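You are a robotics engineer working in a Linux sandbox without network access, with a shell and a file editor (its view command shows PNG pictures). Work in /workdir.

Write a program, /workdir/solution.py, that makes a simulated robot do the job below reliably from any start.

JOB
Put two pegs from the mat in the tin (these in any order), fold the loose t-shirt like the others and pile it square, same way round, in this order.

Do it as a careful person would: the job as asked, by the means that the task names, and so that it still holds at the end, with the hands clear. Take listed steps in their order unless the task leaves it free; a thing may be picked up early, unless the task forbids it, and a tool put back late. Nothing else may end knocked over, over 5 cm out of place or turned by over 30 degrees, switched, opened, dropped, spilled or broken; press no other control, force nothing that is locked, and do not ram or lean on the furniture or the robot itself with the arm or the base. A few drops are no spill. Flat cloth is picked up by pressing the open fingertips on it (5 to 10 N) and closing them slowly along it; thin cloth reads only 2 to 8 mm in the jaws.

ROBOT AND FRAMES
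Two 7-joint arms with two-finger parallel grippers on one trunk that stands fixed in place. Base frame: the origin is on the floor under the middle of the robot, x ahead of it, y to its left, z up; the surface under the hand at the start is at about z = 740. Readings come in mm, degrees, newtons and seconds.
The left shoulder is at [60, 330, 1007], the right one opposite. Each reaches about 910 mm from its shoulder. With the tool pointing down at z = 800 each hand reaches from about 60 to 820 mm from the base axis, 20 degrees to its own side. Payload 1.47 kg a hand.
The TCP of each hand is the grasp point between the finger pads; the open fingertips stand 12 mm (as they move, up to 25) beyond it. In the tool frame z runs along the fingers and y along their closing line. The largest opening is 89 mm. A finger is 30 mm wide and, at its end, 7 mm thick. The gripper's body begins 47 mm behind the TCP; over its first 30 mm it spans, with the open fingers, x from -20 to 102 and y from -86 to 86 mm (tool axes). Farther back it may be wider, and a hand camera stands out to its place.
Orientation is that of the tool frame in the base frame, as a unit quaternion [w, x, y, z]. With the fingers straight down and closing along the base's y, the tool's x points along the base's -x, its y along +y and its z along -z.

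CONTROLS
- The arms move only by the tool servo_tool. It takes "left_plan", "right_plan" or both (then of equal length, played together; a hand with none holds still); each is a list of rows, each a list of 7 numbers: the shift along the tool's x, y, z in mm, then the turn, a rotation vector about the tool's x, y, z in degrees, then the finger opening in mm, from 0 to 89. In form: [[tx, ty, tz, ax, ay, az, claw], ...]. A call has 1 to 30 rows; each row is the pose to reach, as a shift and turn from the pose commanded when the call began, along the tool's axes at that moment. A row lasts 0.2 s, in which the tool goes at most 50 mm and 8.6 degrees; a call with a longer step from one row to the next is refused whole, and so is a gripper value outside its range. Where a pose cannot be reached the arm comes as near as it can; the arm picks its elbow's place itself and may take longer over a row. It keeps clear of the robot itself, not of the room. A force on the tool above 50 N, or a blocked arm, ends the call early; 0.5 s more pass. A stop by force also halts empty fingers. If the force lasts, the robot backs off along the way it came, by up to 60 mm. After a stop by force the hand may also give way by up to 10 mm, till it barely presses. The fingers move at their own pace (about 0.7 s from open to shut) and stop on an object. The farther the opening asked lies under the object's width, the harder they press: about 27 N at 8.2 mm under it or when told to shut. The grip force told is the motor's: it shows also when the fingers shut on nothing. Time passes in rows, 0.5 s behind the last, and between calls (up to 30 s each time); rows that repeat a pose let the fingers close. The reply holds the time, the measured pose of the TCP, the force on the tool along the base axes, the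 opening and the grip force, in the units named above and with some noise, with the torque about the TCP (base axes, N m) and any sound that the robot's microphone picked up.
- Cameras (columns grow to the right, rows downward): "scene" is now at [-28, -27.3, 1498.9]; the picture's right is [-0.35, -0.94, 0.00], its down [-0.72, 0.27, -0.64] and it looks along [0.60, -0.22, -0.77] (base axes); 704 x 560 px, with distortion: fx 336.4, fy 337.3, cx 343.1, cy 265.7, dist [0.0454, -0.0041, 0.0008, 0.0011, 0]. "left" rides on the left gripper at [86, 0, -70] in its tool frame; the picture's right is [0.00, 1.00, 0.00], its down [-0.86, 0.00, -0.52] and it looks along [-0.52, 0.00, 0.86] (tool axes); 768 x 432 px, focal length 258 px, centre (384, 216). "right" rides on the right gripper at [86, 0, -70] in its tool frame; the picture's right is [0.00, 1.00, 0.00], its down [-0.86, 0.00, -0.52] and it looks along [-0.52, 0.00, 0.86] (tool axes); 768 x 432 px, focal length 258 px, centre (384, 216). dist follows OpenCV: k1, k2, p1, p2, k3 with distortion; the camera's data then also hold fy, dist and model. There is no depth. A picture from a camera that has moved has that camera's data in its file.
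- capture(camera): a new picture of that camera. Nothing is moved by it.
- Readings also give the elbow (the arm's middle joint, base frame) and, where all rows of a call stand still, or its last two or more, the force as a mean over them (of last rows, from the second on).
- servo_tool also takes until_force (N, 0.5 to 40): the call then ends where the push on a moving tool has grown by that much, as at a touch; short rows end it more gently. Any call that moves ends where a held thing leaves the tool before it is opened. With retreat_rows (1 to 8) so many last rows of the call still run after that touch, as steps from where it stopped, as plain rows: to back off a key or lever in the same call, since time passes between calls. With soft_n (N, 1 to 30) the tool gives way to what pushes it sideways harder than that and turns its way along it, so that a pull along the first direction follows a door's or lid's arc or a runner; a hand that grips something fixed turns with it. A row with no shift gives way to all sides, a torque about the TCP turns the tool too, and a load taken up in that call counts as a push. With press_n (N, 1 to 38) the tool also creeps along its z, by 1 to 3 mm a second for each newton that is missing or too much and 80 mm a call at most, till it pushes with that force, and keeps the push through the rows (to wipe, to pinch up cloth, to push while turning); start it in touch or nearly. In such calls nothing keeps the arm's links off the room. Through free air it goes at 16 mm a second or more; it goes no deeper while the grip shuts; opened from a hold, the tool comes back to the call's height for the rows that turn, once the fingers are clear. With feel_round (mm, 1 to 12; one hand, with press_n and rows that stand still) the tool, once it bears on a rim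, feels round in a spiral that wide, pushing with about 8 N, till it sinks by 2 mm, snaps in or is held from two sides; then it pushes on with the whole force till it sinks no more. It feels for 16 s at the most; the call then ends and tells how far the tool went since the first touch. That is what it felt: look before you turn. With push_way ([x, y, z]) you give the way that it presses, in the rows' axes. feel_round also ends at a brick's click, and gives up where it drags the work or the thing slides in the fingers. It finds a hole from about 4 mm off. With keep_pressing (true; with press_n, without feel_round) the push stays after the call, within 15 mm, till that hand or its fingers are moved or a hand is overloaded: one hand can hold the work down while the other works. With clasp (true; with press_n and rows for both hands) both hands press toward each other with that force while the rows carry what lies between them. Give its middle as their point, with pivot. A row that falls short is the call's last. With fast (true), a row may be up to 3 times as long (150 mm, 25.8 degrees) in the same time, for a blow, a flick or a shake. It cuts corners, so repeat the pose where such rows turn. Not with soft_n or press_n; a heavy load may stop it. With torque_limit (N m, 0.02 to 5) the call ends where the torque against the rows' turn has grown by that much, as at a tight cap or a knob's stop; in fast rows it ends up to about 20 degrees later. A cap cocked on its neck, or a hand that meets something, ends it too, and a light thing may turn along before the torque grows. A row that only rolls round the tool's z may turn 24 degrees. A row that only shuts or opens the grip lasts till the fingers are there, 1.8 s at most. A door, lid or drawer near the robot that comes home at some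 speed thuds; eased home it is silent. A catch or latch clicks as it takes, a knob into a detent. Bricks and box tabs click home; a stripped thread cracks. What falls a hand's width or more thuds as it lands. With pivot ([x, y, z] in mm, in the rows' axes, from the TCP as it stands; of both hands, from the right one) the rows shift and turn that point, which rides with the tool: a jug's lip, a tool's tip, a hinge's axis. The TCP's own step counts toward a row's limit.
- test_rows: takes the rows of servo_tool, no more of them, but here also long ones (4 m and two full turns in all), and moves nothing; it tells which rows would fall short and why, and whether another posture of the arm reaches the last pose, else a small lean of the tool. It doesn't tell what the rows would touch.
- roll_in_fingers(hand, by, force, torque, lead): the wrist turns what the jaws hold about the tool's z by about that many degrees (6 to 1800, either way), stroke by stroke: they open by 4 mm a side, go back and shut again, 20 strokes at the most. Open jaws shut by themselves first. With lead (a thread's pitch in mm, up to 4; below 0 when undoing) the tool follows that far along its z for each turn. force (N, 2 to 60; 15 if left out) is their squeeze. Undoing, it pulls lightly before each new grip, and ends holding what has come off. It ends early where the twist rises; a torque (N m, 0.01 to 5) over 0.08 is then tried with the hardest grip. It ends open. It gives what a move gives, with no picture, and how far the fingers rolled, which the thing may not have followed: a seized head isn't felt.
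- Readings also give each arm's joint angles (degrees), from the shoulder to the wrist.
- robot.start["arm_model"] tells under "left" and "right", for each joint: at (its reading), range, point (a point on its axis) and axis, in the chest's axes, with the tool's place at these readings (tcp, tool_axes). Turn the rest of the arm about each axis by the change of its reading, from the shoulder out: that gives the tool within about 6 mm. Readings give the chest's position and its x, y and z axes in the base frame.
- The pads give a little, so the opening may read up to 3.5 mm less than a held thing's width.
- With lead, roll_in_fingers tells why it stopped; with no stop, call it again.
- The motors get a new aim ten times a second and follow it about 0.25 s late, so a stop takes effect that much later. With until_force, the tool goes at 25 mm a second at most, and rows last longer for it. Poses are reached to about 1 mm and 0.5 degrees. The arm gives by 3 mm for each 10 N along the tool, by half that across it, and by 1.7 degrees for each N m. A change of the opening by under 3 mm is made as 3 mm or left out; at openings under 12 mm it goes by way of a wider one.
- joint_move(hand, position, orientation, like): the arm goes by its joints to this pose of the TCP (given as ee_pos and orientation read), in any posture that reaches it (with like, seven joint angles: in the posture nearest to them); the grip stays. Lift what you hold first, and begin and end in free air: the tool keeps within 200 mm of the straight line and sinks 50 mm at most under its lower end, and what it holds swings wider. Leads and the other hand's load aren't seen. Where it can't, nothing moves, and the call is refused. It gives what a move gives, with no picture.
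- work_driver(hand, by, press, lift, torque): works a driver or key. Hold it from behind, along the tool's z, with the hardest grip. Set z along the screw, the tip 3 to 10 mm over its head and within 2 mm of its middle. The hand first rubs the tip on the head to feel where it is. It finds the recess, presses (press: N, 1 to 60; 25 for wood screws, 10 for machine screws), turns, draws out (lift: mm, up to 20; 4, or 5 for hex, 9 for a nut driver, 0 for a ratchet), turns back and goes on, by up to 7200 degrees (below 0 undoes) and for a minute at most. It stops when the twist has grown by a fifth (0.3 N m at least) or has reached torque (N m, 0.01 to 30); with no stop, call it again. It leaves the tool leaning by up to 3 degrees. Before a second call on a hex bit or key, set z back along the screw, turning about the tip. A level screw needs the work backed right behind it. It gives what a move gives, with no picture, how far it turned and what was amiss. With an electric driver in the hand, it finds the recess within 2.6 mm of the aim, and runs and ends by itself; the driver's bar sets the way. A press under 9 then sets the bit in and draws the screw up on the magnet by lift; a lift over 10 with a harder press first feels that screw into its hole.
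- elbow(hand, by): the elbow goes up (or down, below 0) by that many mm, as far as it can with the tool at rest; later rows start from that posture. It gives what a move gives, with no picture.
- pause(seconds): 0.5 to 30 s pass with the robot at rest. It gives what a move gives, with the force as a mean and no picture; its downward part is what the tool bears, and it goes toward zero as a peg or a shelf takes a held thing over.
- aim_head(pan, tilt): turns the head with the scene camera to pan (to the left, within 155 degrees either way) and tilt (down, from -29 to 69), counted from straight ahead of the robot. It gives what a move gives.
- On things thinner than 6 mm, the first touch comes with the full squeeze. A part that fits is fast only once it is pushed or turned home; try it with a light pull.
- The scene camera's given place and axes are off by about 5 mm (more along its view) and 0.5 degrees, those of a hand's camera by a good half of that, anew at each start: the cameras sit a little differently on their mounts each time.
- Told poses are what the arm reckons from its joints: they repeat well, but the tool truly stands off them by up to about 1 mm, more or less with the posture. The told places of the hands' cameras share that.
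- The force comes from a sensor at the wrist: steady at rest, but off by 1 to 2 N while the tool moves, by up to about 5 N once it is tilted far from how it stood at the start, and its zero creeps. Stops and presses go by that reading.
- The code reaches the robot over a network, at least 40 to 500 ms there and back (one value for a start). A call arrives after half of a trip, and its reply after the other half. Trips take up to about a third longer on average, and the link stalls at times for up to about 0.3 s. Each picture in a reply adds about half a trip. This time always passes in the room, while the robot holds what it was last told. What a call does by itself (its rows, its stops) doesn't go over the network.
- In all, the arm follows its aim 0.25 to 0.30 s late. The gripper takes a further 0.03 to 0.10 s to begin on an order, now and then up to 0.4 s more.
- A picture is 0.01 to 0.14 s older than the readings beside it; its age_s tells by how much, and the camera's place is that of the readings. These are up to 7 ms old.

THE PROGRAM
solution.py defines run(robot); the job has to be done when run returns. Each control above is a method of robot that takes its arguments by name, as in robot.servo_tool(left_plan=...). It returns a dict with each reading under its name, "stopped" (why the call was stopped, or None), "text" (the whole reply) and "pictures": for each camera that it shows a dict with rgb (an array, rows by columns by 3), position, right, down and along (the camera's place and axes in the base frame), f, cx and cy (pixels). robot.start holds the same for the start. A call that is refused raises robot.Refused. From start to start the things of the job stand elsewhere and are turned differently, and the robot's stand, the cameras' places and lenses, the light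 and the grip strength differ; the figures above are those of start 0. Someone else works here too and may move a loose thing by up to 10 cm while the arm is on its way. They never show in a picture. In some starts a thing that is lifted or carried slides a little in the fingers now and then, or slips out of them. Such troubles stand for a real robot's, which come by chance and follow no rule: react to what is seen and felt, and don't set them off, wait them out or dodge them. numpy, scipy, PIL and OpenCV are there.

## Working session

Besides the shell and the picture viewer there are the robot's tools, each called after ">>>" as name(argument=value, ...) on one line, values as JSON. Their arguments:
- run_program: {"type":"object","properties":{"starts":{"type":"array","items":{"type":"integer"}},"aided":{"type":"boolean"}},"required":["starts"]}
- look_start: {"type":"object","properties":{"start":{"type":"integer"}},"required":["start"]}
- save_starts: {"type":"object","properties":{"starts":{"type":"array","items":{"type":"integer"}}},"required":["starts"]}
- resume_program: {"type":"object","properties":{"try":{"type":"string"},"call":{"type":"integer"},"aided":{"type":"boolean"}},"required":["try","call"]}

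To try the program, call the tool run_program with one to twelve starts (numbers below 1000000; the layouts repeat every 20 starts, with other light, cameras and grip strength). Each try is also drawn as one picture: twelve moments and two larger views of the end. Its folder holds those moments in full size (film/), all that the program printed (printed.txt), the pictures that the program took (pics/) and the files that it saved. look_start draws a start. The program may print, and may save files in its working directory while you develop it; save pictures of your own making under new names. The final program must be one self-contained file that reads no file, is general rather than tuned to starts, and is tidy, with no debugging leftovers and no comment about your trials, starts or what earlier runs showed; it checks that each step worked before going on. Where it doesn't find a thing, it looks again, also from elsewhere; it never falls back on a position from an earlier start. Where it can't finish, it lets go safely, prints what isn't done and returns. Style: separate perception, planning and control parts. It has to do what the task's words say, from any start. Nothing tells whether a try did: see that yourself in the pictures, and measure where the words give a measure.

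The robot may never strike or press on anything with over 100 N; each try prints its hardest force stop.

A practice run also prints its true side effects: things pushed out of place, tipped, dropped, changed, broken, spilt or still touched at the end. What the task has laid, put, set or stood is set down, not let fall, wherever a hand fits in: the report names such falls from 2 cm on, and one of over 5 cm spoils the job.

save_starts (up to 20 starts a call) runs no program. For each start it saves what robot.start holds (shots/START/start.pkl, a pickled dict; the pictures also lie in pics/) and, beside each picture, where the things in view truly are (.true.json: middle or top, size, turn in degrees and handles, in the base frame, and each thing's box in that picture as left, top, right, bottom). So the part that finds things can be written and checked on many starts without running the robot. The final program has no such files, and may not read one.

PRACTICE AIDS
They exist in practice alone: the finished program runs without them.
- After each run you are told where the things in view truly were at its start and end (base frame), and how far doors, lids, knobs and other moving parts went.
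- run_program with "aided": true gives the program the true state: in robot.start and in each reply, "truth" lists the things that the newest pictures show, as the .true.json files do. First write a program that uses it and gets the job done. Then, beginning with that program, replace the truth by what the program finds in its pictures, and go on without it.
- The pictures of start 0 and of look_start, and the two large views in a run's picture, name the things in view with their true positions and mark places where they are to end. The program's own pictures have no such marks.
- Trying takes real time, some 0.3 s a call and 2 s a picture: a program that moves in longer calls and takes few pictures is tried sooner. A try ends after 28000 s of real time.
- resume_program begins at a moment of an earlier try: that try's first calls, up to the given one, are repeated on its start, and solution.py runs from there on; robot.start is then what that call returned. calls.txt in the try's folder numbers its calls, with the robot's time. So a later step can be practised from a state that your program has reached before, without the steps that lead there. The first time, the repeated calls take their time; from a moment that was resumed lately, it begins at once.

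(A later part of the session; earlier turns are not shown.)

```bash
cd /workdir; cat parts/2_*.py
```

```text
# ---------------------------------------------------------------- perception

GRID_X, GRID_Y, CELL = 1000.0, 300.0, 2.0
GRID_SHAPE = (430, 700)
WOOD = np.array([165.0, 133.0, 94.0])

Pile = namedtuple("Pile", "frame width depth top")
Pattern = namedtuple("Pattern", "edge inside")
Fit = namedtuple("Fit", "frame error")


def to_world(cells):
    cells = np.asarray(cells, float)
    return np.stack([GRID_X - cells[..., 1] * CELL, GRID_Y - cells[..., 0] * CELL], -1)


def to_cells(points):
    points = np.asarray(points, float)
    return np.stack([(GRID_Y - points[..., 1]) / CELL, (GRID_X - points[..., 0]) / CELL], -1)


GRID = to_world(np.stack(np.meshgrid(np.arange(GRID_SHAPE[1]), np.arange(GRID_SHAPE[0])), -1))
ON_TABLE = (GRID[..., 0] > TABLE_NEAR + 4) & (GRID[..., 1] > TABLE_RIGHT + 6) & (GRID[..., 1] < TABLE_LEFT - 6)


def project(picture, points):
    """Pixels at which a hand camera shows these points."""
    d = np.asarray(points, float) - picture["position"]
    depth = np.maximum(d @ np.asarray(picture["along"]), 1e-3)
    x, y = d @ np.asarray(picture["right"]) / depth, d @ np.asarray(picture["down"]) / depth
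    if "dist" in picture:
        k1, k2, p1, p2, k3 = picture["dist"]
        r2 = np.minimum(x * x + y * y, 4.0)
        k = 1 + k1 * r2 + k2 * r2 ** 2 + k3 * r2 ** 3
        x, y = x * k + 2 * p1 * x * y + p2 * (r2 + 2 * x * x), y * k + p1 * (r2 + 2 * y * y) + 2 * p2 * x * y
    return np.stack([x * picture["f"] + picture["cx"], y * picture.get("fy", picture["f"]) + picture["cy"]], -1)


class View:
    """A picture as seen from straight above, true to scale at the height z, with the wood setting its colours."""

    def __init__(self, picture, z):
        self.z, self.eye = z, np.asarray(picture["position"], float)
        pixels = project(picture, np.dstack([GRID, np.full(GRID_SHAPE, z)])).clip(-1e4, 1e4).astype(np.float32)
        self.rgb = cv2.remap(np.ascontiguousarray(picture["rgb"]), pixels, None, cv2.INTER_LINEAR)
        colours = cv2.GaussianBlur(self.rgb, (0, 0), 0.7).astype(np.float32)
        r, g, b = np.moveaxis(colours, -1, 0)
        wood = ON_TABLE & (r > 1.08 * g) & (r < 1.6 * g) & (g > 1.15 * b) & (b > 0.38 * r) & (r > 50)
        if wood.sum() > 2000:
            colours *= WOOD / np.median(colours[wood], 0)
        self.r, self.g, self.b = np.moveaxis(colours, -1, 0)

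    def green(self):
        core = (self.g > 1.16 * self.r + 2) & (self.g > 1.02 * self.b)
        return grown(core, 4) & (self.g > self.r)

    def blue(self):
        return (self.b > 1.2 * self.r + 8) & (self.b > 1.1 * self.g)

    def yellow(self):
        return (self.b < 0.47 * self.g) & (self.g > 0.62 * self.r) & (self.r > self.g) & (self.r > 70)

    def orange(self):
        return (self.r > 1.38 * self.g) & (self.r > 2.25 * self.b) & (self.r > 70)

    def light_green(self):
        return (self.g > 132) & (self.g > 1.02 * self.r) & (self.b < 0.71 * self.g)

    def pale(self):
        return (self.b > 0.74 * self.r) & (self.r > 0.9 * self.g) & (self.r > 100)

    def shown_at(self, points):
        """Where points at other heights appear in this view."""
        d = np.asarray(points, float) - self.eye
        return self.eye[:2] + d[..., :2] * (self.z - self.eye[2]) / d[..., 2:]


def disc(radius):
    size = 2 * int(round(radius / CELL)) + 1
    return cv2.getStructuringElement(cv2.MORPH_ELLIPSE, (size, size))


def grown(mask, radius):
    return cv2.dilate(mask.astype(np.uint8), disc(radius)) > 0


def shrunk(mask, radius):
    return cv2.erode(mask.astype(np.uint8), disc(radius)) > 0


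def opened(mask, radius):
    return grown(shrunk(mask, radius), radius)


def blobs(mask, least_area):
    """The connected parts of a mask, largest first."""
    labels, _ = ndimage.label(mask)
    areas = np.bincount(labels.ravel())[1:] * CELL ** 2
    return [labels == i + 1 for i in np.argsort(-areas) if areas[i] >= least_area]


def hull_mask(points):
    mask = np.zeros(GRID_SHAPE, np.uint8)
    cv2.fillConvexPoly(mask, cv2.convexHull(np.round(to_cells(points)).astype(np.int32)), 1)
    return mask > 0


def outline(mask):
    contours, _ = cv2.findContours(mask.astype(np.uint8), cv2.RETR_EXTERNAL, cv2.CHAIN_APPROX_NONE)
    return to_world(max(contours, key=len)[:, 0])


def sample(image, points):
    cells = to_cells(points)
    return ndimage.map_coordinates(image, [cells[..., 1], cells[..., 0]], order=1, mode="nearest")


def signed_distance(mask):
    """Distance to the mask's edge, below zero inside it."""
    inside, outside = (cv2.distanceTransform(m.astype(np.uint8), cv2.DIST_L2, 5) for m in (mask, ~mask))
    return np.where(mask, 0.5 - inside, outside - 0.5) * CELL


def find_tin(picture):
    view = View(picture, TABLE_Z + TIN_RIM)
    for blob in blobs(opened(view.yellow(), 2), 3500):
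        box = bounding_box(GRID[blob], 0.0)
        if 100 < box.width < 150 and 100 < box.depth < 150:
            return box
    return None


def peg_among(points):
    """Which of the points lie in the peg-sized window that holds the most of them and cuts through the fewest."""
    windows = []
    for angle in range(0, 180, 5):
        local = Frame((0, 0), angle).local(points)
        beyond = (np.abs(local[None] - local[::3, None]) - PEG_SIZE / 2).max(-1)
        scores = 3 * (beyond < 3).sum(1) - 2 * (beyond < 9).sum(1)
        windows.append((scores.max(), beyond[scores.argmax()] < 3))
    return max(windows, key=lambda window: window[0])[1]


def find_pegs(picture):
    """Takes one peg after the other out of what is blue, so that pegs that touch are told apart."""
    blue = View(picture, TABLE_Z + PEG_TOP).blue() & ON_TABLE
    pegs = []
    for blob in blobs(grown(blue, 4), 700):
        points = GRID[blob & blue]
        while 400 < len(points) * CELL ** 2 < 8000:
            peg = bounding_box(points[peg_among(points)])
            pegs.append(peg)
            points = points[gap_to(peg, points) > 3]
    return [peg for peg in pegs if peg.depth > 45]


def cloth_blobs(view, pile=None):
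    """Outlines of green cloth with their prints filled in, leaving out the pile if it is given."""
    mask = view.green()
    if pile is not None:
        corners = box_corners(pile, 12.0)
        mask &= ~hull_mask(view.shown_at([at(c, z) for c in corners for z in (TABLE_Z + BOARD_TOP, pile.top)]))
    return [ndimage.binary_fill_holes(blob) for blob in blobs(opened(mask, 2), 2500)]


def find_motif(view, mask):
    """Middle of what shows of the orange and light green motif on the shirt's chest."""
    found = blobs(grown(view.orange() | view.light_green(), 4) & mask, 500)
    return GRID[found[0]].mean(0) if found else None


def find_chest(view, mask):
    """The shirt's frame as its motif gives it, if both the root and the leaves of the carrot show."""
    root, leaves = (GRID[colour & shrunk(mask, 4)] for colour in (view.orange(), view.light_green()))
    if len(root) * CELL ** 2 < 300 or len(leaves) * CELL ** 2 < 150:
        return None
    root, leaves = np.median(root, 0), np.median(leaves, 0)
    down = root - leaves
    return Frame(leaves - LEAVES_V * unit(down), heading(down)) if 25 < length(down) < 60 else None


def find_folded(picture, z):
    """The folded shirt that lies on the pale board: its box, headed to the collar, and its motif."""
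    view = View(picture, z)
    for mask in cloth_blobs(view):
        motif = find_motif(view, mask)
        lettering = view.pale() & shrunk(mask, 4)
        on_board = (view.pale() & ON_TABLE)[grown(mask, 16) & ~grown(mask, 8)].mean() > 0.3
        if on_board and motif is not None and lettering.any():
            return bulk_box(GRID[mask], heading(motif - np.median(GRID[lettering], 0))), at(motif, z)
    return None


def find_board(picture, near):
    """The pale board under the pile, headed like the frame `near`, which has to be roughly on it."""
    view = View(picture, TABLE_Z + BOARD_TOP)
    cloth = ndimage.binary_fill_holes(opened(view.green(), 2))
    around = (np.linalg.norm(GRID - near.origin, axis=2) < 330) & ON_TABLE & ~cloth
    margins = [blob for blob in blobs(opened(view.pale() & around, 2), 500) if (blob & grown(cloth, 14)).any()]
    box = bounding_box(GRID[np.any(margins, 0)], near.angle) if margins else None
    return box if box and 200 < box.width < 300 and 260 < box.depth < 360 else None


def crossing(eyes, points):
    """The point nearest to the lines of sight from the eyes through the points."""
    normals = [np.eye(3) - np.outer(unit(p - e), unit(p - e)) for e, p in zip(eyes, points)]
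    return np.linalg.solve(sum(normals), sum(n @ e for n, e in zip(normals, eyes)))


def tip_at(mask, point, radius=40.0):
    """A point of the outline with the direction that leads into the cloth."""
    cloth = GRID[mask]
    return point, unit(cloth[np.linalg.norm(cloth - point, axis=1) < radius].mean(0) - point)


def sharp_tips(mask):
    """Corners that stick out of the cloth's outline, sharpest first."""
    edge = outline(mask)
    fill = sum(sample(cv2.filter2D(mask.astype(np.float32), -1, disc(r) / disc(r).sum()), edge) for r in (20, 40))
    tips = []
    for point in edge[np.argsort(fill)]:
        if len(tips) < 6 and all(length(point - tip) > 50 for tip in tips):
            tips.append(point)
    return [tip_at(mask, tip) for tip in tips]


def poking_end(view, mask):
    """The shaded flap that pokes out farthest from under a heap: likely a free end of the cloth."""
    shade = np.clip(1 - view.g / np.median(view.g[mask]), 0, None) * shrunk(mask, 2)
    bare = 1 - cv2.GaussianBlur(mask.astype(np.float32), (0, 0), 12 / CELL)
    score = cv2.GaussianBlur(shade * bare ** 5, (0, 0), 12 / CELL)
    return GRID[np.unravel_index(score.argmax(), GRID_SHAPE)]


def farthest_tip(mask, origin):
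    edge = outline(mask)
    return tip_at(mask, edge[np.argmax(np.linalg.norm(edge - origin, axis=1))])


def outermost(mask, outward):
    edge = outline(mask)
    reach = edge @ unit(outward)
    return edge[reach > reach.max() - 3].mean(0)


def find_hem(mask):
    """The shirt's frame if the far end of the cloth is straight and square and as wide as its hem."""
    left, right = outermost(mask, (1, 1)), outermost(mask, (1, -1))
    end, half = Frame((left + right) / 2, heading(left - right) - 90), length(left - right) / 2
    u, v = end.local(outline(mask)).T
    edge, flanks = v[(np.abs(u) < half - 25) & (v > -100)], np.abs(u[(v < -30) & (v > -90)])
    if 140 < half < 190 and abs(end.angle) < 14 and edge.size and flanks.size:
        if -20 < edge.min() and edge.max() < 32 and 140 < flanks.min() and flanks.max() < 196:
            return Frame(end.world((0, np.median(edge) - HEM_END[1])), end.angle)
    return None


def both_halves(points):
    points = np.asarray(points, float)
    return np.vstack([points * [-1, 1], points])


def along_edge(corners, count):
    return np.vstack([np.linspace(a, b, count) for a, b in zip(corners, corners[1:])])


def flank_pattern(side):
    """A sleeve and the side seam below it."""
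    edge = np.vstack([along_edge([(205, 80), SLEEVE_TIP, SLEEVE_FOOT, ARMPIT], 5),
                      along_edge([(177, 220), (175, 390)], 12)])
    return Pattern(edge * (side, 1), np.array([(200, 150), (150, 120), (140, 260), (155, 340)]) * (side, 1))


TOP_EDGE = along_edge(SHIRT_HALF[1:4], 3)
TRUNK = both_halves([(60, v) for v in (80, 180, 280, 380)])
BODY = Pattern(both_halves(np.vstack([TOP_EDGE, along_edge([NECK, SHOULDER_END], 8),
                                      along_edge([(176, 235), (175, 420)], 12)])), TRUNK)
STRIP = Pattern(both_halves(np.vstack([TOP_EDGE, along_edge([NECK, (90, 16)], 3),
                                       along_edge([(96, 60), (105, 240), (98, 430)], 7)])), TRUNK)


def misfit(distance, pattern, poses):
    """Mean gap between a pattern and the cloth's outline; a pose is the place of the pattern's middle and its angle."""
    turn = np.radians(poses[:, 2:])

    def gaps(points):
        u, v = (points - pattern.edge.mean(0)).T
        x, y = poses[:, :1] + v * np.cos(turn) - u * np.sin(turn), poses[:, 1:2] + v * np.sin(turn) + u * np.cos(turn)
        return sample(distance, np.stack([x, y], -1))

    return np.minimum(np.abs(gaps(pattern.edge)), 12).mean(1) + np.clip(gaps(pattern.inside), 0, 20).mean(1)


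def fit_pattern(mask, pattern, frames):
    """The shirt's frame, near one of those given, in which the pattern fits the outline best, and the misfit."""
    distance, middle = signed_distance(mask), pattern.edge.mean(0)
    guesses = np.array([[*frame.world(middle), frame.angle] for frame in frames])
    steps = np.stack(np.meshgrid(*[np.arange(-2, 3)] * 3), -1).reshape(-1, 3) * [1, 1, 0.3]
    fits = []
    for pose in guesses[np.argsort(misfit(distance, pattern, guesses))[:8]]:
        for size in (4, 4, 2, 1, 0.5):
            poses = pose + steps * size
            errors = misfit(distance, pattern, poses)
            pose = poses[np.argmin(errors)]
        fits.append((errors.min(), tuple(pose)))
    error, (x, y, angle) = min(fits)
    return Fit(Frame(Frame((x, y), angle).world(-middle), wrap(angle)), error)


def centred(mask, frame, rows):
    """The frame moved and turned onto the line that halves the cloth at these distances from the collar."""
    u, v = frame.local(GRID[mask]).T
    cuts = [(row, u[np.abs(v - row) < CELL]) for row in rows]
    middles = [(row, (cut.min() + cut.max()) / 2) for row, cut in cuts if cut.size]
    if len(middles) < len(rows) / 2:
        return frame
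    slope, shift = np.polyfit(*np.transpose(middles), 1)
    return Frame(frame.world((shift, 0)), frame.angle + math.degrees(slope))


def find_body(mask, hem):
    """The frame of a shirt at full length, fitted to its shoulders and sides since its hem may be turned under."""
    guesses = [Frame(hem.world((u, v)), hem.angle + turn)
               for u in (-20, 0, 20) for v in (-10, 10, 30, 50) for turn in (-4, 0, 4)]
    frame, error = fit_pattern(mask, BODY, guesses)
    return centred(mask, frame, np.r_[20:45:4, 240:420:12]) if error < 5.5 and hem_length(mask, frame) > 435 else None


def find_strip(mask, near):
    """The frame of a shirt whose sides are turned in."""
    return centred(mask, fit_pattern(mask, STRIP, [near]).frame, np.r_[20:440:15])


def reach_out(mask, frame, side, along):
    """How far the cloth reaches to one side at that distance from the collar."""
    u, v = frame.local(outline(mask)).T
    return float(np.max(side * u[np.abs(v - along) < 12], initial=0))


def widest_place(mask, frame):
    """The side and the distance from the collar at which the cloth reaches out farthest, and how far."""
    u, v = frame.local(outline(mask)).T
    farthest = np.abs(u).argmax()
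    return np.sign(u[farthest]), float(np.clip(v[farthest], 40, v.max() - 20)), abs(u[farthest])


def hem_length(mask, frame):
    """How far the far end of the cloth lies from the top of the collar."""
    u, v = frame.local(outline(mask)).T
    end = v[(np.abs(u) < 85) & (v > 300)]
    return float(np.median(end)) if end.size else 0.0


def find_flank(mask, side):
    """Tries the armpit and a point of the side seam on all pairs of points of the outline that are as far apart."""
    edge = outline(mask)[::2]
    pairs = np.argwhere(np.abs(np.linalg.norm(edge[None] - edge[:, None], axis=2) - 176) < 2.5)
    seams = [Frame(edge[a], heading(edge[b] - edge[a])) for a, b in pairs]
    frames = [Frame(seam.world(-ARMPIT * (side, 1)), seam.angle) for seam in seams]
    return fit_pattern(mask, flank_pattern(side), frames) if frames else Fit(None, math.inf)


def is_face_up(view, mask, frame):
    motif = find_motif(view, mask)
    return motif is not None and length(frame.local(motif) - (0, PRINT_V)) < 50


def overhang(mask, box):
    """How far the cloth reaches beyond a box: to the left, far side, right and near side."""
    local = box.frame.local(outline(mask))
    half = np.array([box.width, box.depth]) / 2
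    return np.r_[local.max(0) - half, -local.min(0) - half]


def pack_fault(view, mask, pack, pile):
    """What is wrong with the folded shirt, if anything."""
    if abs(pack.width - pile.width) > 26 or abs(pack.depth - pile.depth) > 30:
        return "it measures %.0f by %.0f mm" % (pack.width, pack.depth)
    if overhang(mask, pack).max() > 17:
        return "something sticks out of it"
    leaves = pack.frame.local(GRID[view.light_green() & shrunk(mask, 10)])
    if len(leaves) * CELL ** 2 < 150 or abs(np.median(leaves[:, 0])) > 25:
        return "its collar does not show in the middle"
    return None


def pile_fault(view, pile):
    """What is wrong with the shirt on top of the pile, if anything."""
    mask = min(cloth_blobs(view), key=lambda blob: length(GRID[blob].mean(0) - pile.frame.origin))
    if overhang(mask, pile).max() > 30:
        return "it hangs over the pile's edge"
    chest = find_chest(view, mask)
    if chest is None or abs(wrap(chest.angle - pile.frame.angle - 180)) > 25:
        return "it is not the same way round"
    if np.abs(pile.frame.local(chest.world((0, LEAVES_V))) - (0, pile.depth / 2 - LEAVES_V)).max() > 36:
        return "its collar is not in its place"
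    return None
```

```bash
cd /workdir; cat parts/3_*.py; cat parts/4_*.py
```

```text
# ------------------------------------------------------------------ planning

TOOL_DOWN = np.diag([1.0, -1.0, -1.0])
WRIST_NEAREST, WRIST_REACH = 180.0, 622.0
STRIP_HALF, FOLDED_LENGTH = 102.0, 478.0
PACK_X, BOARD_X = 648.0, 465.0

Grip = namedtuple("Grip", "spot inward opening lean", defaults=[None])

# A side is taken `along` from the collar and `inset` from its edge, and laid over a crease that far from the middle.
# A last tug toward the collar tightens the side seam, which draws the cloth between the grips in.
SideFold = namedtuple("SideFold", "along inset anchored crease tug")


def lean_matrix(lean):
    return Rotation.from_rotvec([lean[1], -lean[0], 0.0], degrees=True).as_matrix()


def finger_axis(lean):
    return lean_matrix(lean) @ [0.0, 0.0, -1.0]


def tool_matrix(yaw, lean):
    """The tool's axes when it is turned by `yaw` and its fingers then lean along the vector `lean`."""
    return lean_matrix(lean) @ Rotation.from_euler("z", yaw, degrees=True).as_matrix() @ TOOL_DOWN


def tip_length(opening):
    """How far the fingertips stand beyond the TCP."""
    return 25.0 - 13.0 * ((opening + 10.0) ** 2 - 100.0) / 9701.0


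def wrist_distance(hand, point, lean):
    along = finger_axis(lean)
    d = point - 247.0 * along - SHOULDER[hand]
    axial = d @ along
    return math.hypot(length(d - axial * along) - 76.0, axial)


def reach_lean(hand, point, wish=(0.0, 0.0), beyond=0.0):
    """The lean nearest to the wish with which the TCP, or a point so far beyond it, gets to the point."""
    out = unit((point - SHOULDER[hand])[:2])

    def distance(lean):
        return wrist_distance(hand, point - beyond * finger_axis(lean), lean)

    if distance(wish) < WRIST_NEAREST:
        out = -out
    leans = [wish + angle * out for angle in range(0, 91, 3)]
    for lean in leans:
        if WRIST_NEAREST <= distance(lean) <= WRIST_REACH:
            return lean
    return min(leans, key=distance)


def natural_yaw(hand, point):
    return heading(np.asarray(point[:2]) - SHOULDER[hand][:2])


def upright_posture(hand, point, yaw):
    """Joint angles, roughly, at which the elbow is up and the wrist in mid range."""
    out = natural_yaw(hand, point)
    return np.array([-SIDE[hand] * out, 0, 0, 100, 0, 70, SIDE[hand] * (yaw - out)])


def jaw_yaw(hand, point, closing, prefer=None):
    """A yaw within the wrist's range at which the jaws close along the heading `closing`."""
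    middle = natural_yaw(hand, point)
    first = middle + wrap(closing + 90.0 - middle, 180.0)
    options = [yaw for yaw in (first - 180, first, first + 180) if abs(yaw - middle) < 135]
    return min(options, key=lambda yaw: abs(yaw - (middle if prefer is None else prefer)))


def pinch_posture(hand, grip):
    """Closing direction and lean that put both fingertips on the table at the grip; None if out of reach."""
    point = at(grip.spot, TABLE_Z + 25)
    if grip.lean is not None and wrist_distance(hand, point, grip.lean) <= WRIST_REACH:
        return grip.inward, grip.lean
    options = []
    for turn in range(-90, 90, 10):
        inward = way(heading(grip.inward) + turn)
        side = across(inward) * math.copysign(1, across(inward) @ (point - SHOULDER[hand])[:2])
        for angle in range(0, 52, 3):
            if wrist_distance(hand, point, angle * side) <= WRIST_REACH:
                options.append((angle + 0.5 * abs(turn), turn, inward, angle * side))
                break
    return min(options, key=lambda option: option[:2])[2:] if options else None


def can_pinch(hand, grip, obstacles):
    """Whether the grip is on the table, in reach, and leaves the fingers clear of the boxes given."""
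    posture = pinch_posture(hand, grip)
    if posture is None or grip.spot[0] < TABLE_NEAR + 5:
        return False
    closing, lean = posture
    tips = grip.spot + np.outer([-1, 1], closing) * (grip.opening / 2 + 4)
    knuckles = tips - unit(lean) * 50 * math.tan(math.radians(length(lean)))
    return all(gap_to(box, np.vstack([tips, knuckles])).min() > 18 for box in obstacles)


def peg_grip(peg, obstacles):
    """The place on a peg, in its own frame, at which the fingers stand freest, and how free that is."""
    finger = np.array([(side * u, v) for side in (1, -1) for u in (18, 26) for v in (-15, 0, 15)])

    def freedom(shift):
        gaps = [gap_to(box, peg.frame.world(finger + shift)).min() for box in obstacles]
        return min([8.0] + gaps) - 0.1 * length(shift)

    shift = max((np.array([u, v]) for u in (0, -4, 4) for v in (0, -10, 10, -18, 18)), key=freedom)
    return shift, freedom(shift)


def free_place(taken):
    """The place for a peg, in the tin's frame, that lies farthest from the places taken."""
    places = np.array([(0.0, 19.0), (0.0, -19.0)])
    return max(places, key=lambda place: min((length(place - other) for other in taken), default=0))


def tip_grip(tip, inset, opening):
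    """A grip that gathers a corner of the cloth from its sides."""
    point, inward = tip
    return Grip(point + inset * inward, across(inward), opening)


def corner_grip(mask, outward, inset, opening):
    """A grip that closes along the diagonal of the cloth's outermost corner in that direction."""
    return Grip(outermost(mask, outward) - inset * unit(outward), -unit(outward), opening)


def cuff_grips(mask, frame, side):
    """Grips along the end of a sleeve, from its tip to its foot."""
    edge = outline(mask & (GRID[..., 0] > TABLE_NEAR + 15))
    u, v = frame.local(edge).T
    tip = frame.local(edge[np.argmax(side * u - 2 * np.maximum(np.abs(v - 145) - 75, 0))])
    places = frame.world(tip + np.outer(np.linspace(0, 1, 4), (SLEEVE_FOOT - SLEEVE_TIP) * (side, 1)))
    return [tip_grip(tip_at(mask, nearest(edge, place)), 19, 34) for place in places]


def sleeve_grips(view, mask, obstacles):
    """Grips with which the shirt, laid toward the robot, comes to lie face down, and how far its hem then swings left.

    Where only the right hand can take hold, the other sleeve has to be found by letting the shirt hang.
    """
    fits = {side: find_flank(mask, side) for side in (1, -1)}
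    seen = min(fits, key=lambda side: fits[side].error)
    frame = fits[seen].frame if fits[seen].error < 4.0 else find_chest(view, mask)
    if frame is not None:
        cuffs = {side: cuff_grips(mask, frame, side) for side in (1, -1)}
        wearers_left = 1 if is_face_up(view, mask, frame) else -1
        out = [side for side in (wearers_left, -wearers_left) if side * frame.local(cuffs[side][0].spot)[0] > 135]
        for step, left in enumerate(cuffs[-wearers_left] if len(out) == 2 else []):
            right = cuffs[wearers_left][0]
            if left.spot[1] > right.spot[1] + 150 and can_pinch("left", left, obstacles):
                return {"right": right, "left": left}, 15.0 + 17.0 * step
        if out:
            return {"right": cuffs[out[0]][0]}, 0.0
    return {"right": cuff_grips(mask, fits[seen].frame, seen)[0]} if fits[seen].error < 7.5 else {}, 0.0


def end_grip(view, mask, near, turn, obstacles):
    """A grip on the corner nearest to the place given, else by turns on a flap and on the sharpest corners."""
    middle = GRID[mask].mean(0)
    if near is not None:
        grips = [tip_grip(tip_at(mask, nearest(outline(mask), near)), 14, 30)]
    else:
        flap = poking_end(view, mask)
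        grips = [tip_grip((flap, unit(middle - flap)), 3, 25)] + [tip_grip(tip, 14, 30) for tip in sharp_tips(mask)]
    grips = [grip for grip in grips + [Grip(middle, way(90), 40)] if can_pinch("right", grip, obstacles)]
    if not grips:
        raise Mishap("no end of the shirt can be reached")
    return grips[0 if near is not None else turn % min(len(grips), 4)]


def hem_grips(mask, frame, obstacles):
    """A grip on each end of the hem, or None if one of them is hemmed in."""
    grips = {hand: corner_grip(mask, SIDE[hand] * frame.u + frame.v, 20, 28.0) for hand in HANDS}
    for hand in HANDS:
        options = [grips[hand]._replace(spot=grips[hand].spot - SIDE[hand] * shift * frame.u) for shift in (0, 12, 24)]
        grips[hand] = next((grip for grip in options if can_pinch(hand, grip, obstacles)), None)
    return grips if all(grips.values()) else None


def free_up_to(tin):
    """The y at which the free middle of the table ends on the left."""
    return float(box_corners(tin)[:, 1].min())


def lay_line(tin, pile, room):
    """The y along which the shirt is laid: between tin and pile, near the left hand, with that room to the tin."""
    left = free_up_to(tin)
    return min(left - room, max((left + box_corners(pile)[:, 1].max()) / 2, -340.0))


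def shoulder_grips(mask, frame, inset):
    """A grip on the edge of each shoulder, so near the collar that no cloth beyond the grips can flap over."""
    grips = {}
    for hand, side in SIDE.items():
        slope = unit(SHOULDER_END - NECK) * (side, 1)
        edge = nearest(outline(mask), frame.world(NECK * (side, 1) + 18 * slope))
        inward = unit(frame.world(side * across(slope)) - frame.origin)
        grips[hand] = Grip(edge + inset * inward, inward, 26.0, -6 * side * across(inward))
    return grips


def pack_grips(pack, mask):
    """A grip near each end of the fold, with the outer finger beside the cloth so that both halves are held alike."""
    grips = {}
    for hand, side in SIDE.items():
        edge = nearest(outline(mask), pack.frame.world((side * (pack.width / 2 - 26), -pack.depth / 2)))
        inward = way(pack.frame.angle + 20 * side)
        grips[hand] = Grip(edge + 6 * inward, inward, 38.0, -12 * side * across(inward))
    return grips


def left_reach(y, z, lean):
    """The largest x at which the left hand's fingertips get to this y and z with that much lean."""
    for x in range(750, 500, -5):
        tips = np.array([x, y, z])
        outward = lean * way(natural_yaw("left", tips))
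        if wrist_distance("left", tips - finger_axis(outward) * tip_length(0), outward) <= WRIST_REACH:
            break
    return float(x)


def edge_grip(mask, frame, side, along, inset, obstacles):
    """A grip on a side with the outer finger beside the cloth: a flap turns over only if its very edge is held."""
    edge = reach_out(mask, frame, side, along)
    spots = [frame.world((side * (edge - inset - more), along)) for more in range(0, 60, 10)]
    grips = [Grip(spot, -side * frame.u, 26.0) for spot in spots]
    return next((grip for grip in grips if can_pinch("right", grip, obstacles)), grips[0])


def board_route(start, end):
    """Frames through which the board's near edge is drawn.

    The board keeps off the far side of the table's middle, and it turns only while it travels sideways.
    """
    turn, travel = wrap(end.angle - start.angle), abs(end.origin[1] - start.origin[1])
    if travel < 6 * abs(turn):
        swung = Frame(start.world((-6 * turn, 0)), end.angle)
        return [swung] + board_route(swung, end)
    if travel < 200:
        return [end]
    inner, outer = sorted((start, end), key=lambda frame: -frame.origin[1])
    return [Frame(inner.origin - (4, 0.45 * travel), inner.angle + 0.35 * wrap(outer.angle - inner.angle)), end]


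# ------------------------------------------------------------------- control

class Arms:
    """Moves the hands through poses given as place, yaw, lean and opening."""

    def __init__(self, robot):
        self.robot = robot
        self.reply = robot.start
        self.claw = {hand: self.gap(hand) for hand in HANDS}

    def time(self):
        return self.reply["time"]

    def position(self, hand):
        return np.array(self.reply[hand + "_ee_pos"], float)

    def matrix(self, hand):
        w, x, y, z = self.reply[hand + "_orientation"]
        return Rotation.from_quat([x, y, z, w]).as_matrix()

    def fingertips(self, hand):
        return self.position(hand) + self.matrix(hand)[:, 2] * tip_length(self.gap(hand))

    def gap(self, hand):
        return self.reply[hand + "_finger_gap"]

    def span(self):
        return length(self.fingertips("left") - self.fingertips("right"))

    def holds(self, hand):
        return self.claw[hand] == 0 and self.gap(hand) > 0.6

    def state(self, hand):
        """x, y, z, yaw, lean along x, lean along y and opening."""
        m = self.matrix(hand)
        lean = unit(m[:2, 2]) * math.degrees(math.acos(np.clip(-m[2, 2], -1, 1)))
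        yaw = heading((lean_matrix(lean).T @ m)[:, 0])
        rough = natural_yaw(hand, self.position(hand)) + SIDE[hand] * self.reply[hand + "_joint angles"][6]
        return np.r_[self.position(hand), rough + wrap(yaw - rough), lean, self.claw[hand]]

    def yaw(self, hand):
        return self.state(hand)[3]

    def order(self, control, **arguments):
        try:
            self.reply = control(**arguments)
        except self.robot.Refused as refusal:
            raise Mishap("a move was refused: %s" % refusal) from refusal

    def picture(self, camera):
        return self.robot.capture(camera=camera)["pictures"][camera]

    def move(self, *legs, **options):
        """Goes through legs, each a dict of the hands' goals and maybe its least number of "rows"."""
        hands = [hand for hand in HANDS if any(hand in leg for leg in legs)]
        holding = [hand for hand in HANDS if self.holds(hand)]
        path = self._path(hands, legs, 3.0 if options.get("fast") else 1.0)
        while path:
            part, path = path[:28], path[28:]
            plans = {hand + "_plan": self._rows(hand, [states[hand] for states in part]) for hand in hands}
            self.order(self.robot.servo_tool, **plans, **options)
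            self.claw.update({hand: part[-1][hand][6] for hand in hands})
            stopped = self.reply["stopped"]
            gaps = np.array([[length(states[hand][:3] - self.position(hand)) for hand in hands] for states in part])
            if any(self.claw[hand] == 0 and not self.holds(hand) for hand in holding):
                raise Mishap("something slipped out of the fingers")
            if stopped and "left the tool" in stopped:
                path = part[gaps.sum(1).argmin():] + path
            elif stopped and "until_force" in options:
                return
            elif stopped:
                raise Mishap(stopped)
            elif "out of reach" in self.reply["text"] and gaps[-1].max() > 20:
                raise Mishap("a pose was out of reach")

    def _path(self, hands, legs, pace):
        """The hands' states row by row, in steps no longer than a row allows."""
        now, path = {hand: self.state(hand) for hand in hands}, []
        for leg in legs:
            goal = {hand: self._goal(hand, now[hand], **leg.get(hand, {})) for hand in hands}
            changes = {hand: goal[hand] - now[hand] for hand in hands}
            count = leg.get("rows", 1)
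            for change in changes.values():
                turn = abs(change[3]) + length(change[4:6])
                count = max(count, math.ceil(length(change[:3]) / (49.0 * pace)), math.ceil(turn / (8.4 * pace)))
            path += [{hand: now[hand] + changes[hand] * (i + 1) / count for hand in hands} for i in range(count)]
            now = goal
        return path

    @staticmethod
    def _goal(hand, state, tcp=None, tips=None, yaw=None, lean=None, wish=(0.0, 0.0), claw=None):
        """A place is that of the TCP or of the fingertips; with no lean given the hand keeps near the wish."""
        goal = state.copy()
        if yaw is not None:
            goal[3] = yaw
        if claw is not None:
            goal[6] = claw
        if lean is not None:
            goal[4:6] = lean
        if tcp is not None or tips is not None:
            place, beyond = (np.asarray(tcp, float), 0.0) if tips is None else (tips, tip_length(goal[6]))
            if lean is None:
                goal[4:6] = reach_lean(hand, place, wish, beyond)
            goal[:3] = place - beyond * finger_axis(goal[4:6])
        return goal

    def _rows(self, hand, states):
        origin, axes = self.position(hand), self.matrix(hand)
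        rows = []
        for s in states:
            turn = Rotation.from_matrix(axes.T @ tool_matrix(s[3], s[4:6])).as_rotvec(degrees=True)
            rows.append([float(v) for v in (*(axes.T @ (s[:3] - origin)), *turn, np.clip(s[6], 0, 89))])
        return rows

    def swing_to(self, hand, tcp, yaw, lean):
        """Goes to a pose by the joints, into the upright posture."""
        x, y, z, w = Rotation.from_matrix(tool_matrix(yaw, lean)).as_quat()
        self.order(self.robot.joint_move, hand=hand, position=[float(v) for v in tcp],
                   orientation=[float(v) for v in (w, x, y, z)], like=upright_posture(hand, tcp, yaw).tolist())

    def untwist(self, hand, limit):
        """Brings the elbow back up if the shoulder's joints have wandered by more than the limit."""
        state = self.state(hand)
        drift = self.reply[hand + "_joint angles"] - upright_posture(hand, state[:3], state[3])
        if np.abs(drift[[0, 2]]).max() > limit:
            with contextlib.suppress(Mishap):
                self.swing_to(hand, state[:3], state[3], state[4:6])

    def shifted(self, hand, shift, **goal):
        """The goal that shifts a hand and keeps its lean."""
        return dict(tcp=self.position(hand) + shift, lean=self.state(hand)[4:6], **goal)

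    def raised(self, hand, z):
        """The goal that brings a hand straight up to that height, if it is lower."""
        return self.shifted(hand, (0, 0, max(z - self.position(hand)[2], 0)))

    def touch(self, hand, depth, force):
        """Lowers a hand by that much at most, till it meets something; returns the height of its fingertips."""
        self.move({hand: self.shifted(hand, (0, 0, -depth)), "rows": math.ceil(depth / 5)}, until_force=force)
        return self.fingertips(hand)[2]

    def press(self, hand, force, *legs):
        """Goes through the legs while the hand pushes straight down."""
        self.move(*legs, press_n=force, push_way=[float(v) for v in self.matrix(hand).T @ [0, 0, -1.0]])

    def pinch(self, grips, surface=TABLE_Z, splay=None, anchored=True):
        """Presses the open fingertips on the cloth and closes them; if anchored, the inner finger stays put.

        With `splay` the hands are turned outward by about that much, so that they can work close together.
        """
        over, down, slide = {}, {}, {}
        for hand, grip in grips.items():
            inward, lean = pinch_posture(hand, grip)
            tilt = math.radians(length(lean))
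            tips = at(grip.spot + unit(lean) * min(8.0, length(lean)), surface + 8 + 15 * math.sin(tilt))
            yaw = jaw_yaw(hand, tips, heading(inward), splay and SIDE[hand] * splay)
            over[hand] = dict(tips=tips + [0, 0, 70], yaw=yaw, lean=lean, claw=grip.opening)
            down[hand] = dict(tips=tips, lean=lean)
            slide[hand] = at(inward, 0) * (grip.opening / 2 if anchored else 1.5)
        self.move(over, {"rows": 1}, fast=True)
        self.move(down, {"rows": 1})
        for hand, grip in grips.items():
            closing = [{hand: self.shifted(hand, slide[hand] * share, claw=claw)}
                       for share, claw in ((0.25, grip.opening * 0.75), (0.5, max(grip.opening * 0.5, 12)), (1.0, 0))]
            self.press(hand, 7, {"rows": 3}, *closing, {"rows": 1})
            if not self.holds(hand):
                raise Mishap("the %s hand caught no cloth" % hand)

    def let_go(self, hands, opening=28.0):
        """Opens the fingers and draws them back and up."""
        def back(hand, along, up):
            tips = self.fingertips(hand) - along * self.matrix(hand)[:, 2] + (0, 0, up)
            return dict(tips=tips, wish=self.state(hand)[4:6])

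        self.move({hand: dict(claw=opening) for hand in hands}, {hand: back(hand, 30, 0) for hand in hands},
                  {hand: back(hand, 50, 25) for hand in hands})
```

```bash
cd /workdir; sed -n 1,330p parts/5_job.py
```

```text
# ----------------------------------------------------------------------- job

LOOK_DOWN = (31.0, 0.0)
HEM_CREASE, SLEEVE_CREASE = 97.0, 89.0
LIFT, PILE_AIM = 170.0, (-6.0, -14.0)
LAST_START, LAST_SPREAD = 1000.0, 1350.0
OVERVIEW = dict(tcp=(380.0, -400.0, 1200.0), yaw=0.0, lean=LOOK_DOWN, claw=89.0)
PARKED = dict(tcp=(400.0, 90.0, 1000.0), yaw=-45.0, lean=(0.0, 0.0), claw=89.0)


def from_above(xy, height):
    """The goal at which a hand's camera looks straight down on a place from that height."""
    return dict(tcp=at(np.asarray(xy) - (38.0, 0.0), TABLE_Z + height - 104.0), yaw=0.0, lean=LOOK_DOWN, claw=89.0)


class Job:
    def __init__(self, robot):
        self.arms = Arms(robot)
        self.tin = None
        self.pile = None
        self.board = None
        self.home = None
        self.laid = False

    def obstacles(self):
        return [self.tin, self.pile]

    def pinch(self, grips, **options):
        for hand, grip in grips.items():
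            if not can_pinch(hand, grip, self.obstacles()):
                raise Mishap("the %s hand cannot get at the cloth" % hand)
        self.arms.pinch(grips, **options)

    def get_ready(self):
        self.arms.swing_to("left", PARKED["tcp"], PARKED["yaw"], PARKED["lean"])
        self.arms.swing_to("right", OVERVIEW["tcp"], OVERVIEW["yaw"], OVERVIEW["lean"])

    def look_from(self, hand, goal, **others):
        """Takes a picture from the goal; hands that are low rise first."""
        arms, goals = self.arms, {hand: goal, **others}
        rise = {h: arms.raised(h, 880) for h in goals if arms.position(h)[2] < 840}
        arms.move(*([rise] if rise else []), goals, {"rows": 2}, fast=True)
        for h in goals:
            arms.untwist(h, 18)
        return arms.picture(hand)

    # ---- pegs

    def sort_pegs(self, picture):
        """The pegs in the tin and those outside it."""
        inside, outside = [], []
        for peg in find_pegs(picture) if self.tin else []:
            (inside if np.abs(self.tin.frame.local(peg.frame.origin)).max() < 55 else outside).append(peg)
        return inside, outside

    def put_pegs(self):
        stations = [((470, -30), 400), ((600, -150), 420), ((450, 100), 420), ((450, -200), 420)]
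        station = 0
        for _ in range(14):
            try:
                picture = self.look_from("left", from_above(*stations[station % len(stations)]))
                self.tin = find_tin(picture) or self.tin
                inside, outside = self.sort_pegs(picture)
                if len(inside) >= 2:
                    return True
                if not outside:
                    station += 1
                    continue
                self.lay_peg(self.take_peg(outside), [self.tin.frame.local(peg.frame.origin) for peg in inside])
            except Mishap as mishap:
                print("Trying a peg again:", mishap)
                self.set_down_peg(40)
        return False

    def take_peg(self, pegs):
        """Takes the freest of the pegs, after a close look; returns the way from the fingers to its middle."""
        arms = self.arms

        def grip_on(peg):
            return peg_grip(peg, [self.tin] + [other for other in pegs if other is not peg])

        peg = max(pegs, key=lambda peg: grip_on(peg)[1] - peg.frame.origin[0] / 1000)
        for _ in range(5):
            yaw = jaw_yaw("left", peg.frame.origin, peg.frame.angle + 90)
            arms.move({"left": dict(tcp=at(peg.frame.origin, TABLE_Z + 105), yaw=yaw, claw=89)}, {"rows": 2}, fast=True)
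            _, pegs = self.sort_pegs(arms.picture("left"))
            if not pegs:
                raise Mishap("the peg is not where it was")
            aim = peg.frame
            peg = min(pegs, key=lambda seen: length(seen.frame.origin - aim.origin))
            if length(peg.frame.origin - aim.origin) < 15 and abs(wrap(peg.frame.angle - aim.angle, 180)) < 15:
                break
        spot = peg.frame.world(grip_on(peg)[0])
        yaw = jaw_yaw("left", spot, peg.frame.angle + 90, arms.yaw("left"))
        arms.move({"left": dict(tips=at(spot, TABLE_Z + 60), yaw=yaw, claw=36), "rows": 3},
                  {"left": dict(tips=at(spot, TABLE_Z + 30)), "rows": 2})
        if arms.touch("left", 33, 4) > TABLE_Z + 15:
            raise Mishap("a finger came down on something")
        arms.move({"left": arms.shifted("left", (0, 0, 4))}, {"left": dict(claw=0)})
        if not 9 < arms.gap("left") < 26:
            raise Mishap("the peg is not in the fingers")
        return (peg.frame.origin - spot) @ way(yaw)

    def lay_peg(self, ahead, taken):
        """Carries the peg low over the rim and sets it down beside those at the places `taken`."""
        arms = self.arms
        height = TABLE_Z + TIN_RIM + 12
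        arms.move({"left": dict(tips=at(arms.position("left"), height)), "rows": 2})
        for _ in range(4):
            tin = self.tin.frame
            yaw = jaw_yaw("left", tin.origin, tin.angle, arms.yaw("left"))
            spot = tin.world(free_place(taken)) - ahead * way(yaw)
            arms.move({"left": dict(tips=at(spot, height), yaw=yaw), "rows": 4}, {"rows": 1})
            self.tin = find_tin(arms.picture("left")) or self.tin
            if length(self.tin.frame.origin - tin.origin) < 12:
                break
        self.set_down_peg(32)

    def set_down_peg(self, opening):
        """Lowers the peg, if one is held, till it rests; then the hand opens and rises."""
        arms = self.arms
        height = arms.fingertips("left")[2] - TABLE_Z - 4
        if arms.holds("left") and height > 10:
            arms.touch("left", height, 3)
        arms.move({"left": arms.shifted("left", (0, 0, 1), claw=opening), "rows": 2}, {"rows": 1},
                  {"left": arms.shifted("left", (0, 0, 75))})

    # ---- pile and board

    def find_pile(self):
        """Measures the pile from two sides, which also gives its height, and the board under it."""
        guess = TABLE_Z + 45
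        for goal in (OVERVIEW, from_above((500, -650), 520), from_above((500, -150), 520)):
            first = self.look_from("right", goal, left=PARKED)
            seen = find_folded(first, guess)
            if seen is None:
                continue
            second = self.look_from("right", from_above(seen[0].frame.origin - (40, 0), 460))
            close = find_folded(second, guess)
            self.board = close and find_board(second, close[0].frame)
            if self.board:
                top = crossing([np.asarray(p["position"]) for p in (first, second)], [seen[1], close[1]])[2]
                self.pile = Pile(*close[0], float(np.clip(top + 4, TABLE_Z + 45, TABLE_Z + 120)))
                return True
        return False

    def look_at_board(self, near):
        """Finds the board anew; the pile is taken to have gone with it."""
        for offset, height in (((-30, 0), 480), ((20, 60), 560), ((20, -60), 560)):
            picture = self.look_from("right", from_above(near.origin + offset, height), left=PARKED)
            board = find_board(picture, near)
            if board is not None:
                old, new, pile = self.board.frame, board.frame, self.pile.frame
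                moved = Frame(new.world(old.local(pile.origin)), pile.angle + wrap(new.angle - old.angle))
                self.board, self.pile = board, self.pile._replace(frame=moved)
                return picture
        raise Mishap("the board is not in sight")

    def slide_board(self, goal, turn):
        """Presses the open fingertips on the board's near margin and draws it to the goal.

        With the hand turned by 180 degrees its camera keeps clear of a higher pile.
        """
        arms = self.arms

        def near_edge(frame):
            return Frame(frame.world((-50, inset - self.board.depth / 2)), frame.angle)

        def on_margin(edge, z):
            return dict(tips=at(edge.origin, z), yaw=edge.angle - turn, lean=edge.v, claw=89)

        def miss():
            return length(self.board.frame.origin - goal.origin) + 2 * abs(wrap(self.board.frame.angle - goal.angle))

        inset, low = 6.0, TABLE_Z + BOARD_TOP + 3
        for attempt in range(7):
            if miss() < 18 + 4 * attempt:
                return
            start = near_edge(self.board.frame)
            route = board_route(start, near_edge(goal))
            lag = np.sign(route[-1].origin[1] - ([start] + route)[-2].origin[1])
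            route[-1] = Frame(route[-1].origin + (0, 8 * lag), route[-1].angle + 2.5 * lag)
            arms.move({"right": on_margin(start, self.pile.top + 80)}, {"rows": 1}, fast=True)
            arms.untwist("right", 45)
            arms.move({"right": on_margin(start, self.pile.top + 14)}, {"rows": 1})
            if arms.touch("right", self.pile.top + 14 - low, 6) > low + 12:
                inset -= 4
            else:
                legs = [{"right": on_margin(b, low), "rows": 2 + int(length(b.origin - a.origin) / 28)}
                        for a, b in zip([start] + route, route)]
                with contextlib.suppress(Mishap):
                    arms.press("right", 23, {"rows": 3}, *legs, {"rows": 1})
                inset = min(inset + 2, 8.0)
            arms.move({"right": arms.shifted("right", at(-8 * goal.v, 100))})
            self.look_at_board(goal)
        if miss() > 45:
            raise Mishap("the board does not follow the hand")

    # ---- spreading

    def look_at_shirt(self, z=TABLE_Z + 4, first=OVERVIEW):
        for goal in (first, from_above((550, -650), 560), from_above((550, -150), 560)):
            view = View(self.look_from("right", goal, left=PARKED), z)
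            found = cloth_blobs(view, self.pile)
            if found:
                return view, found[0]
        raise Mishap("the shirt is not in sight")

    def spread(self):
        """Gets the shirt to lie flat and face down with its collar toward the robot; returns its frame and outline.

        A heap is laid out by two corners, that by its sleeves, and that by its hem.
        """
        hem_lays, lowest, guesses, failures = 0, None, 0, 0
        while self.arms.time() < LAST_SPREAD and failures < 8:
            try:
                view, mask = self.look_at_shirt()
                hem = find_hem(mask)
                body = hem and find_body(mask, hem)
                if body and not is_face_up(view, mask, body):
                    return body, mask
                grips = hem_grips(mask, hem, self.obstacles()) if hem and not body and hem_lays < 2 else None
                hem_lays = hem_lays + 1 if grips else 0
                if grips:
                    self.lay_by_hem(grips)
                    continue
                grips, swing = {}, 0.0
                if lowest is None and failures < 2:
                    grips, swing = sleeve_grips(view, mask, self.obstacles())
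                if not grips or not can_pinch("right", grips["right"], self.obstacles()):
                    grips, swing = {"right": end_grip(view, mask, lowest, guesses, self.obstacles())}, 0.0
                    guesses += 1
                self.pinch(grips, anchored=False)
                lowest = None if "left" in grips else self.take_lowest_corner()
                if lowest is None:
                    self.lay_stretched(swing, 290.0 if "left" in grips else 325.0)
                failures = 0
            except Mishap as mishap:
                print("Spreading the shirt again:", mishap)
                lowest, failures = self.put_cloth_down(), failures + 1
        raise Mishap("the shirt would not lie flat")

    def take_lowest_corner(self):
        """Lets the shirt hang from the right hand, lays its lowest corner on the table and takes that with the left.

        If it hangs too short to be held by a corner, it is laid down instead and that lowest place is returned.
        """
        arms = self.arms
        arms.move({"right": dict(tips=arms.fingertips("right") + (0, 0, 140))},
                  {"right": dict(tcp=(420, -250, 1312), yaw=jaw_yaw("right", (420, -250), 0, arms.yaw("right")))})
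        arms.move({"right": dict(tcp=(440, -250, 1280)), "rows": 2},
                  {"right": dict(tcp=(470, -540, 1005)),
                   "left": dict(tcp=(430, -160, 960), yaw=-60, lean=25 * way(-60), claw=89)})
        view = View(arms.picture("left"), TABLE_Z + 4)
        found = [blob & (GRID[..., 1] > -470) for blob in cloth_blobs(view, self.pile)]
        held = arms.position("right")[:2]
        tip = farthest_tip(found[0], held) if found and found[0].any() else None
        if tip is not None and length(tip[0] - held) > 250:
            self.pinch({"left": tip_grip(tip, 17, 34)}, anchored=False)
            return None
        arms.move({"right": dict(tips=np.array([470, -480, 900])), "left": PARKED},
                  {"right": dict(tips=np.array([400, -480, TABLE_Z + 50]))})
        arms.let_go(["right"])
        return np.array([470.0, -380.0]) if tip is None else tip[0]

    def abreast(self, x, line, z, span, rows=1):
        """The leg that brings the fingertips of both hands to either side of the line y, but never into the pile.

        Close to its shoulder the right hand points back, which keeps its elbow away from the left arm.
        """
        leg = {"rows": rows}
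        for hand in HANDS:
            xy = np.array([x, line + SIDE[hand] * span / 2])
            leg[hand] = dict(tips=at(xy, z if gap_to(self.pile, xy) > 45 else max(z, self.pile.top + 20)))
        if z > 1000:
            leg["right"]["wish"] = np.array([-20.0, 10.0]) * np.clip((480 - x) / 240, 0, 1)
        return leg

    def lay_stretched(self, swing, end):
        """Draws the shirt taut between the hands and lays it toward the robot, down to x = end."""
        arms, to = self.arms, self.abreast
        span = min(arms.span(), 420.0)
        line = lay_line(self.tin, self.pile, 225) - swing
        arms.move({hand: dict(tips=at(arms.fingertips(hand), max(arms.fingertips(hand)[2], 920))) for hand in HANDS},
                  to(480, line, 1190, span))
        arms.move(to(480, line, 1190, 580, 28), until_force=2)
        span = arms.span() - 15
        arms.move(to(480, line, 1190, span), to(705, line, 1170, span, 6), to(645, line, 1060, span, 4),
                  to(end + 65, line, 790, span), to(end, line, 758, span, 2))
        arms.let_go(HANDS)

    def lay_by_hem(self, grips):
        """Lifts the shirt by both ends of its hem, lowers it past the table's edge and draws it onto the table."""
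        arms = self.arms
        self.pinch(grips)
        span = arms.span() + 4
        line = lay_line(self.tin, self.pile, 195)
        far = left_reach(line + span / 2, TABLE_Z + 28, 50)

        def to(x, z, rows=1):
            return self.abreast(x, line, z, span, rows)

        arms.move({hand: dict(tips=arms.fingertips(hand) + (-50, 0, 110)) for hand in HANDS},
                  to(400, 1150), to(300, 1235), to(235, 1235), {"rows": 2})
        arms.move(to(235, 1090), to(300, 1030, 2), to(far - 150, 850, 9), to(far, TABLE_Z + 28, 7))
        arms.let_go(HANDS)

    def withdraw(self, hand):
        """Opens a hand and takes it out of the way."""
        arms, goal = self.arms, PARKED if hand == "left" else from_above((500, -620), 460)
        with contextlib.suppress(Mishap):
            arms.move({hand: dict(claw=40)}, {hand: arms.raised(hand, 900)})
        try:
            arms.move({hand: goal}, fast=True)
        except Mishap:
            with contextlib.suppress(Mishap):
                arms.swing_to(hand, goal["tcp"], goal["yaw"], goal["lean"])

    def put_cloth_down(self):
        """Lays down any cloth that is still held up and withdraws the hands; returns where the held end lies."""
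        arms = self.arms
        lifted = [hand for hand in HANDS if arms.holds(hand)
                  and (arms.fingertips(hand)[2] > TABLE_Z + 120 or arms.fingertips(hand)[0] < TABLE_NEAR + 20)]
        keeper = lifted[-1] if lifted else None
        for hand in HANDS:
            if hand != keeper:
                self.withdraw(hand)
        if keeper is None:
            return None
        line = min(free_up_to(self.tin) - 150, -320.0)
```

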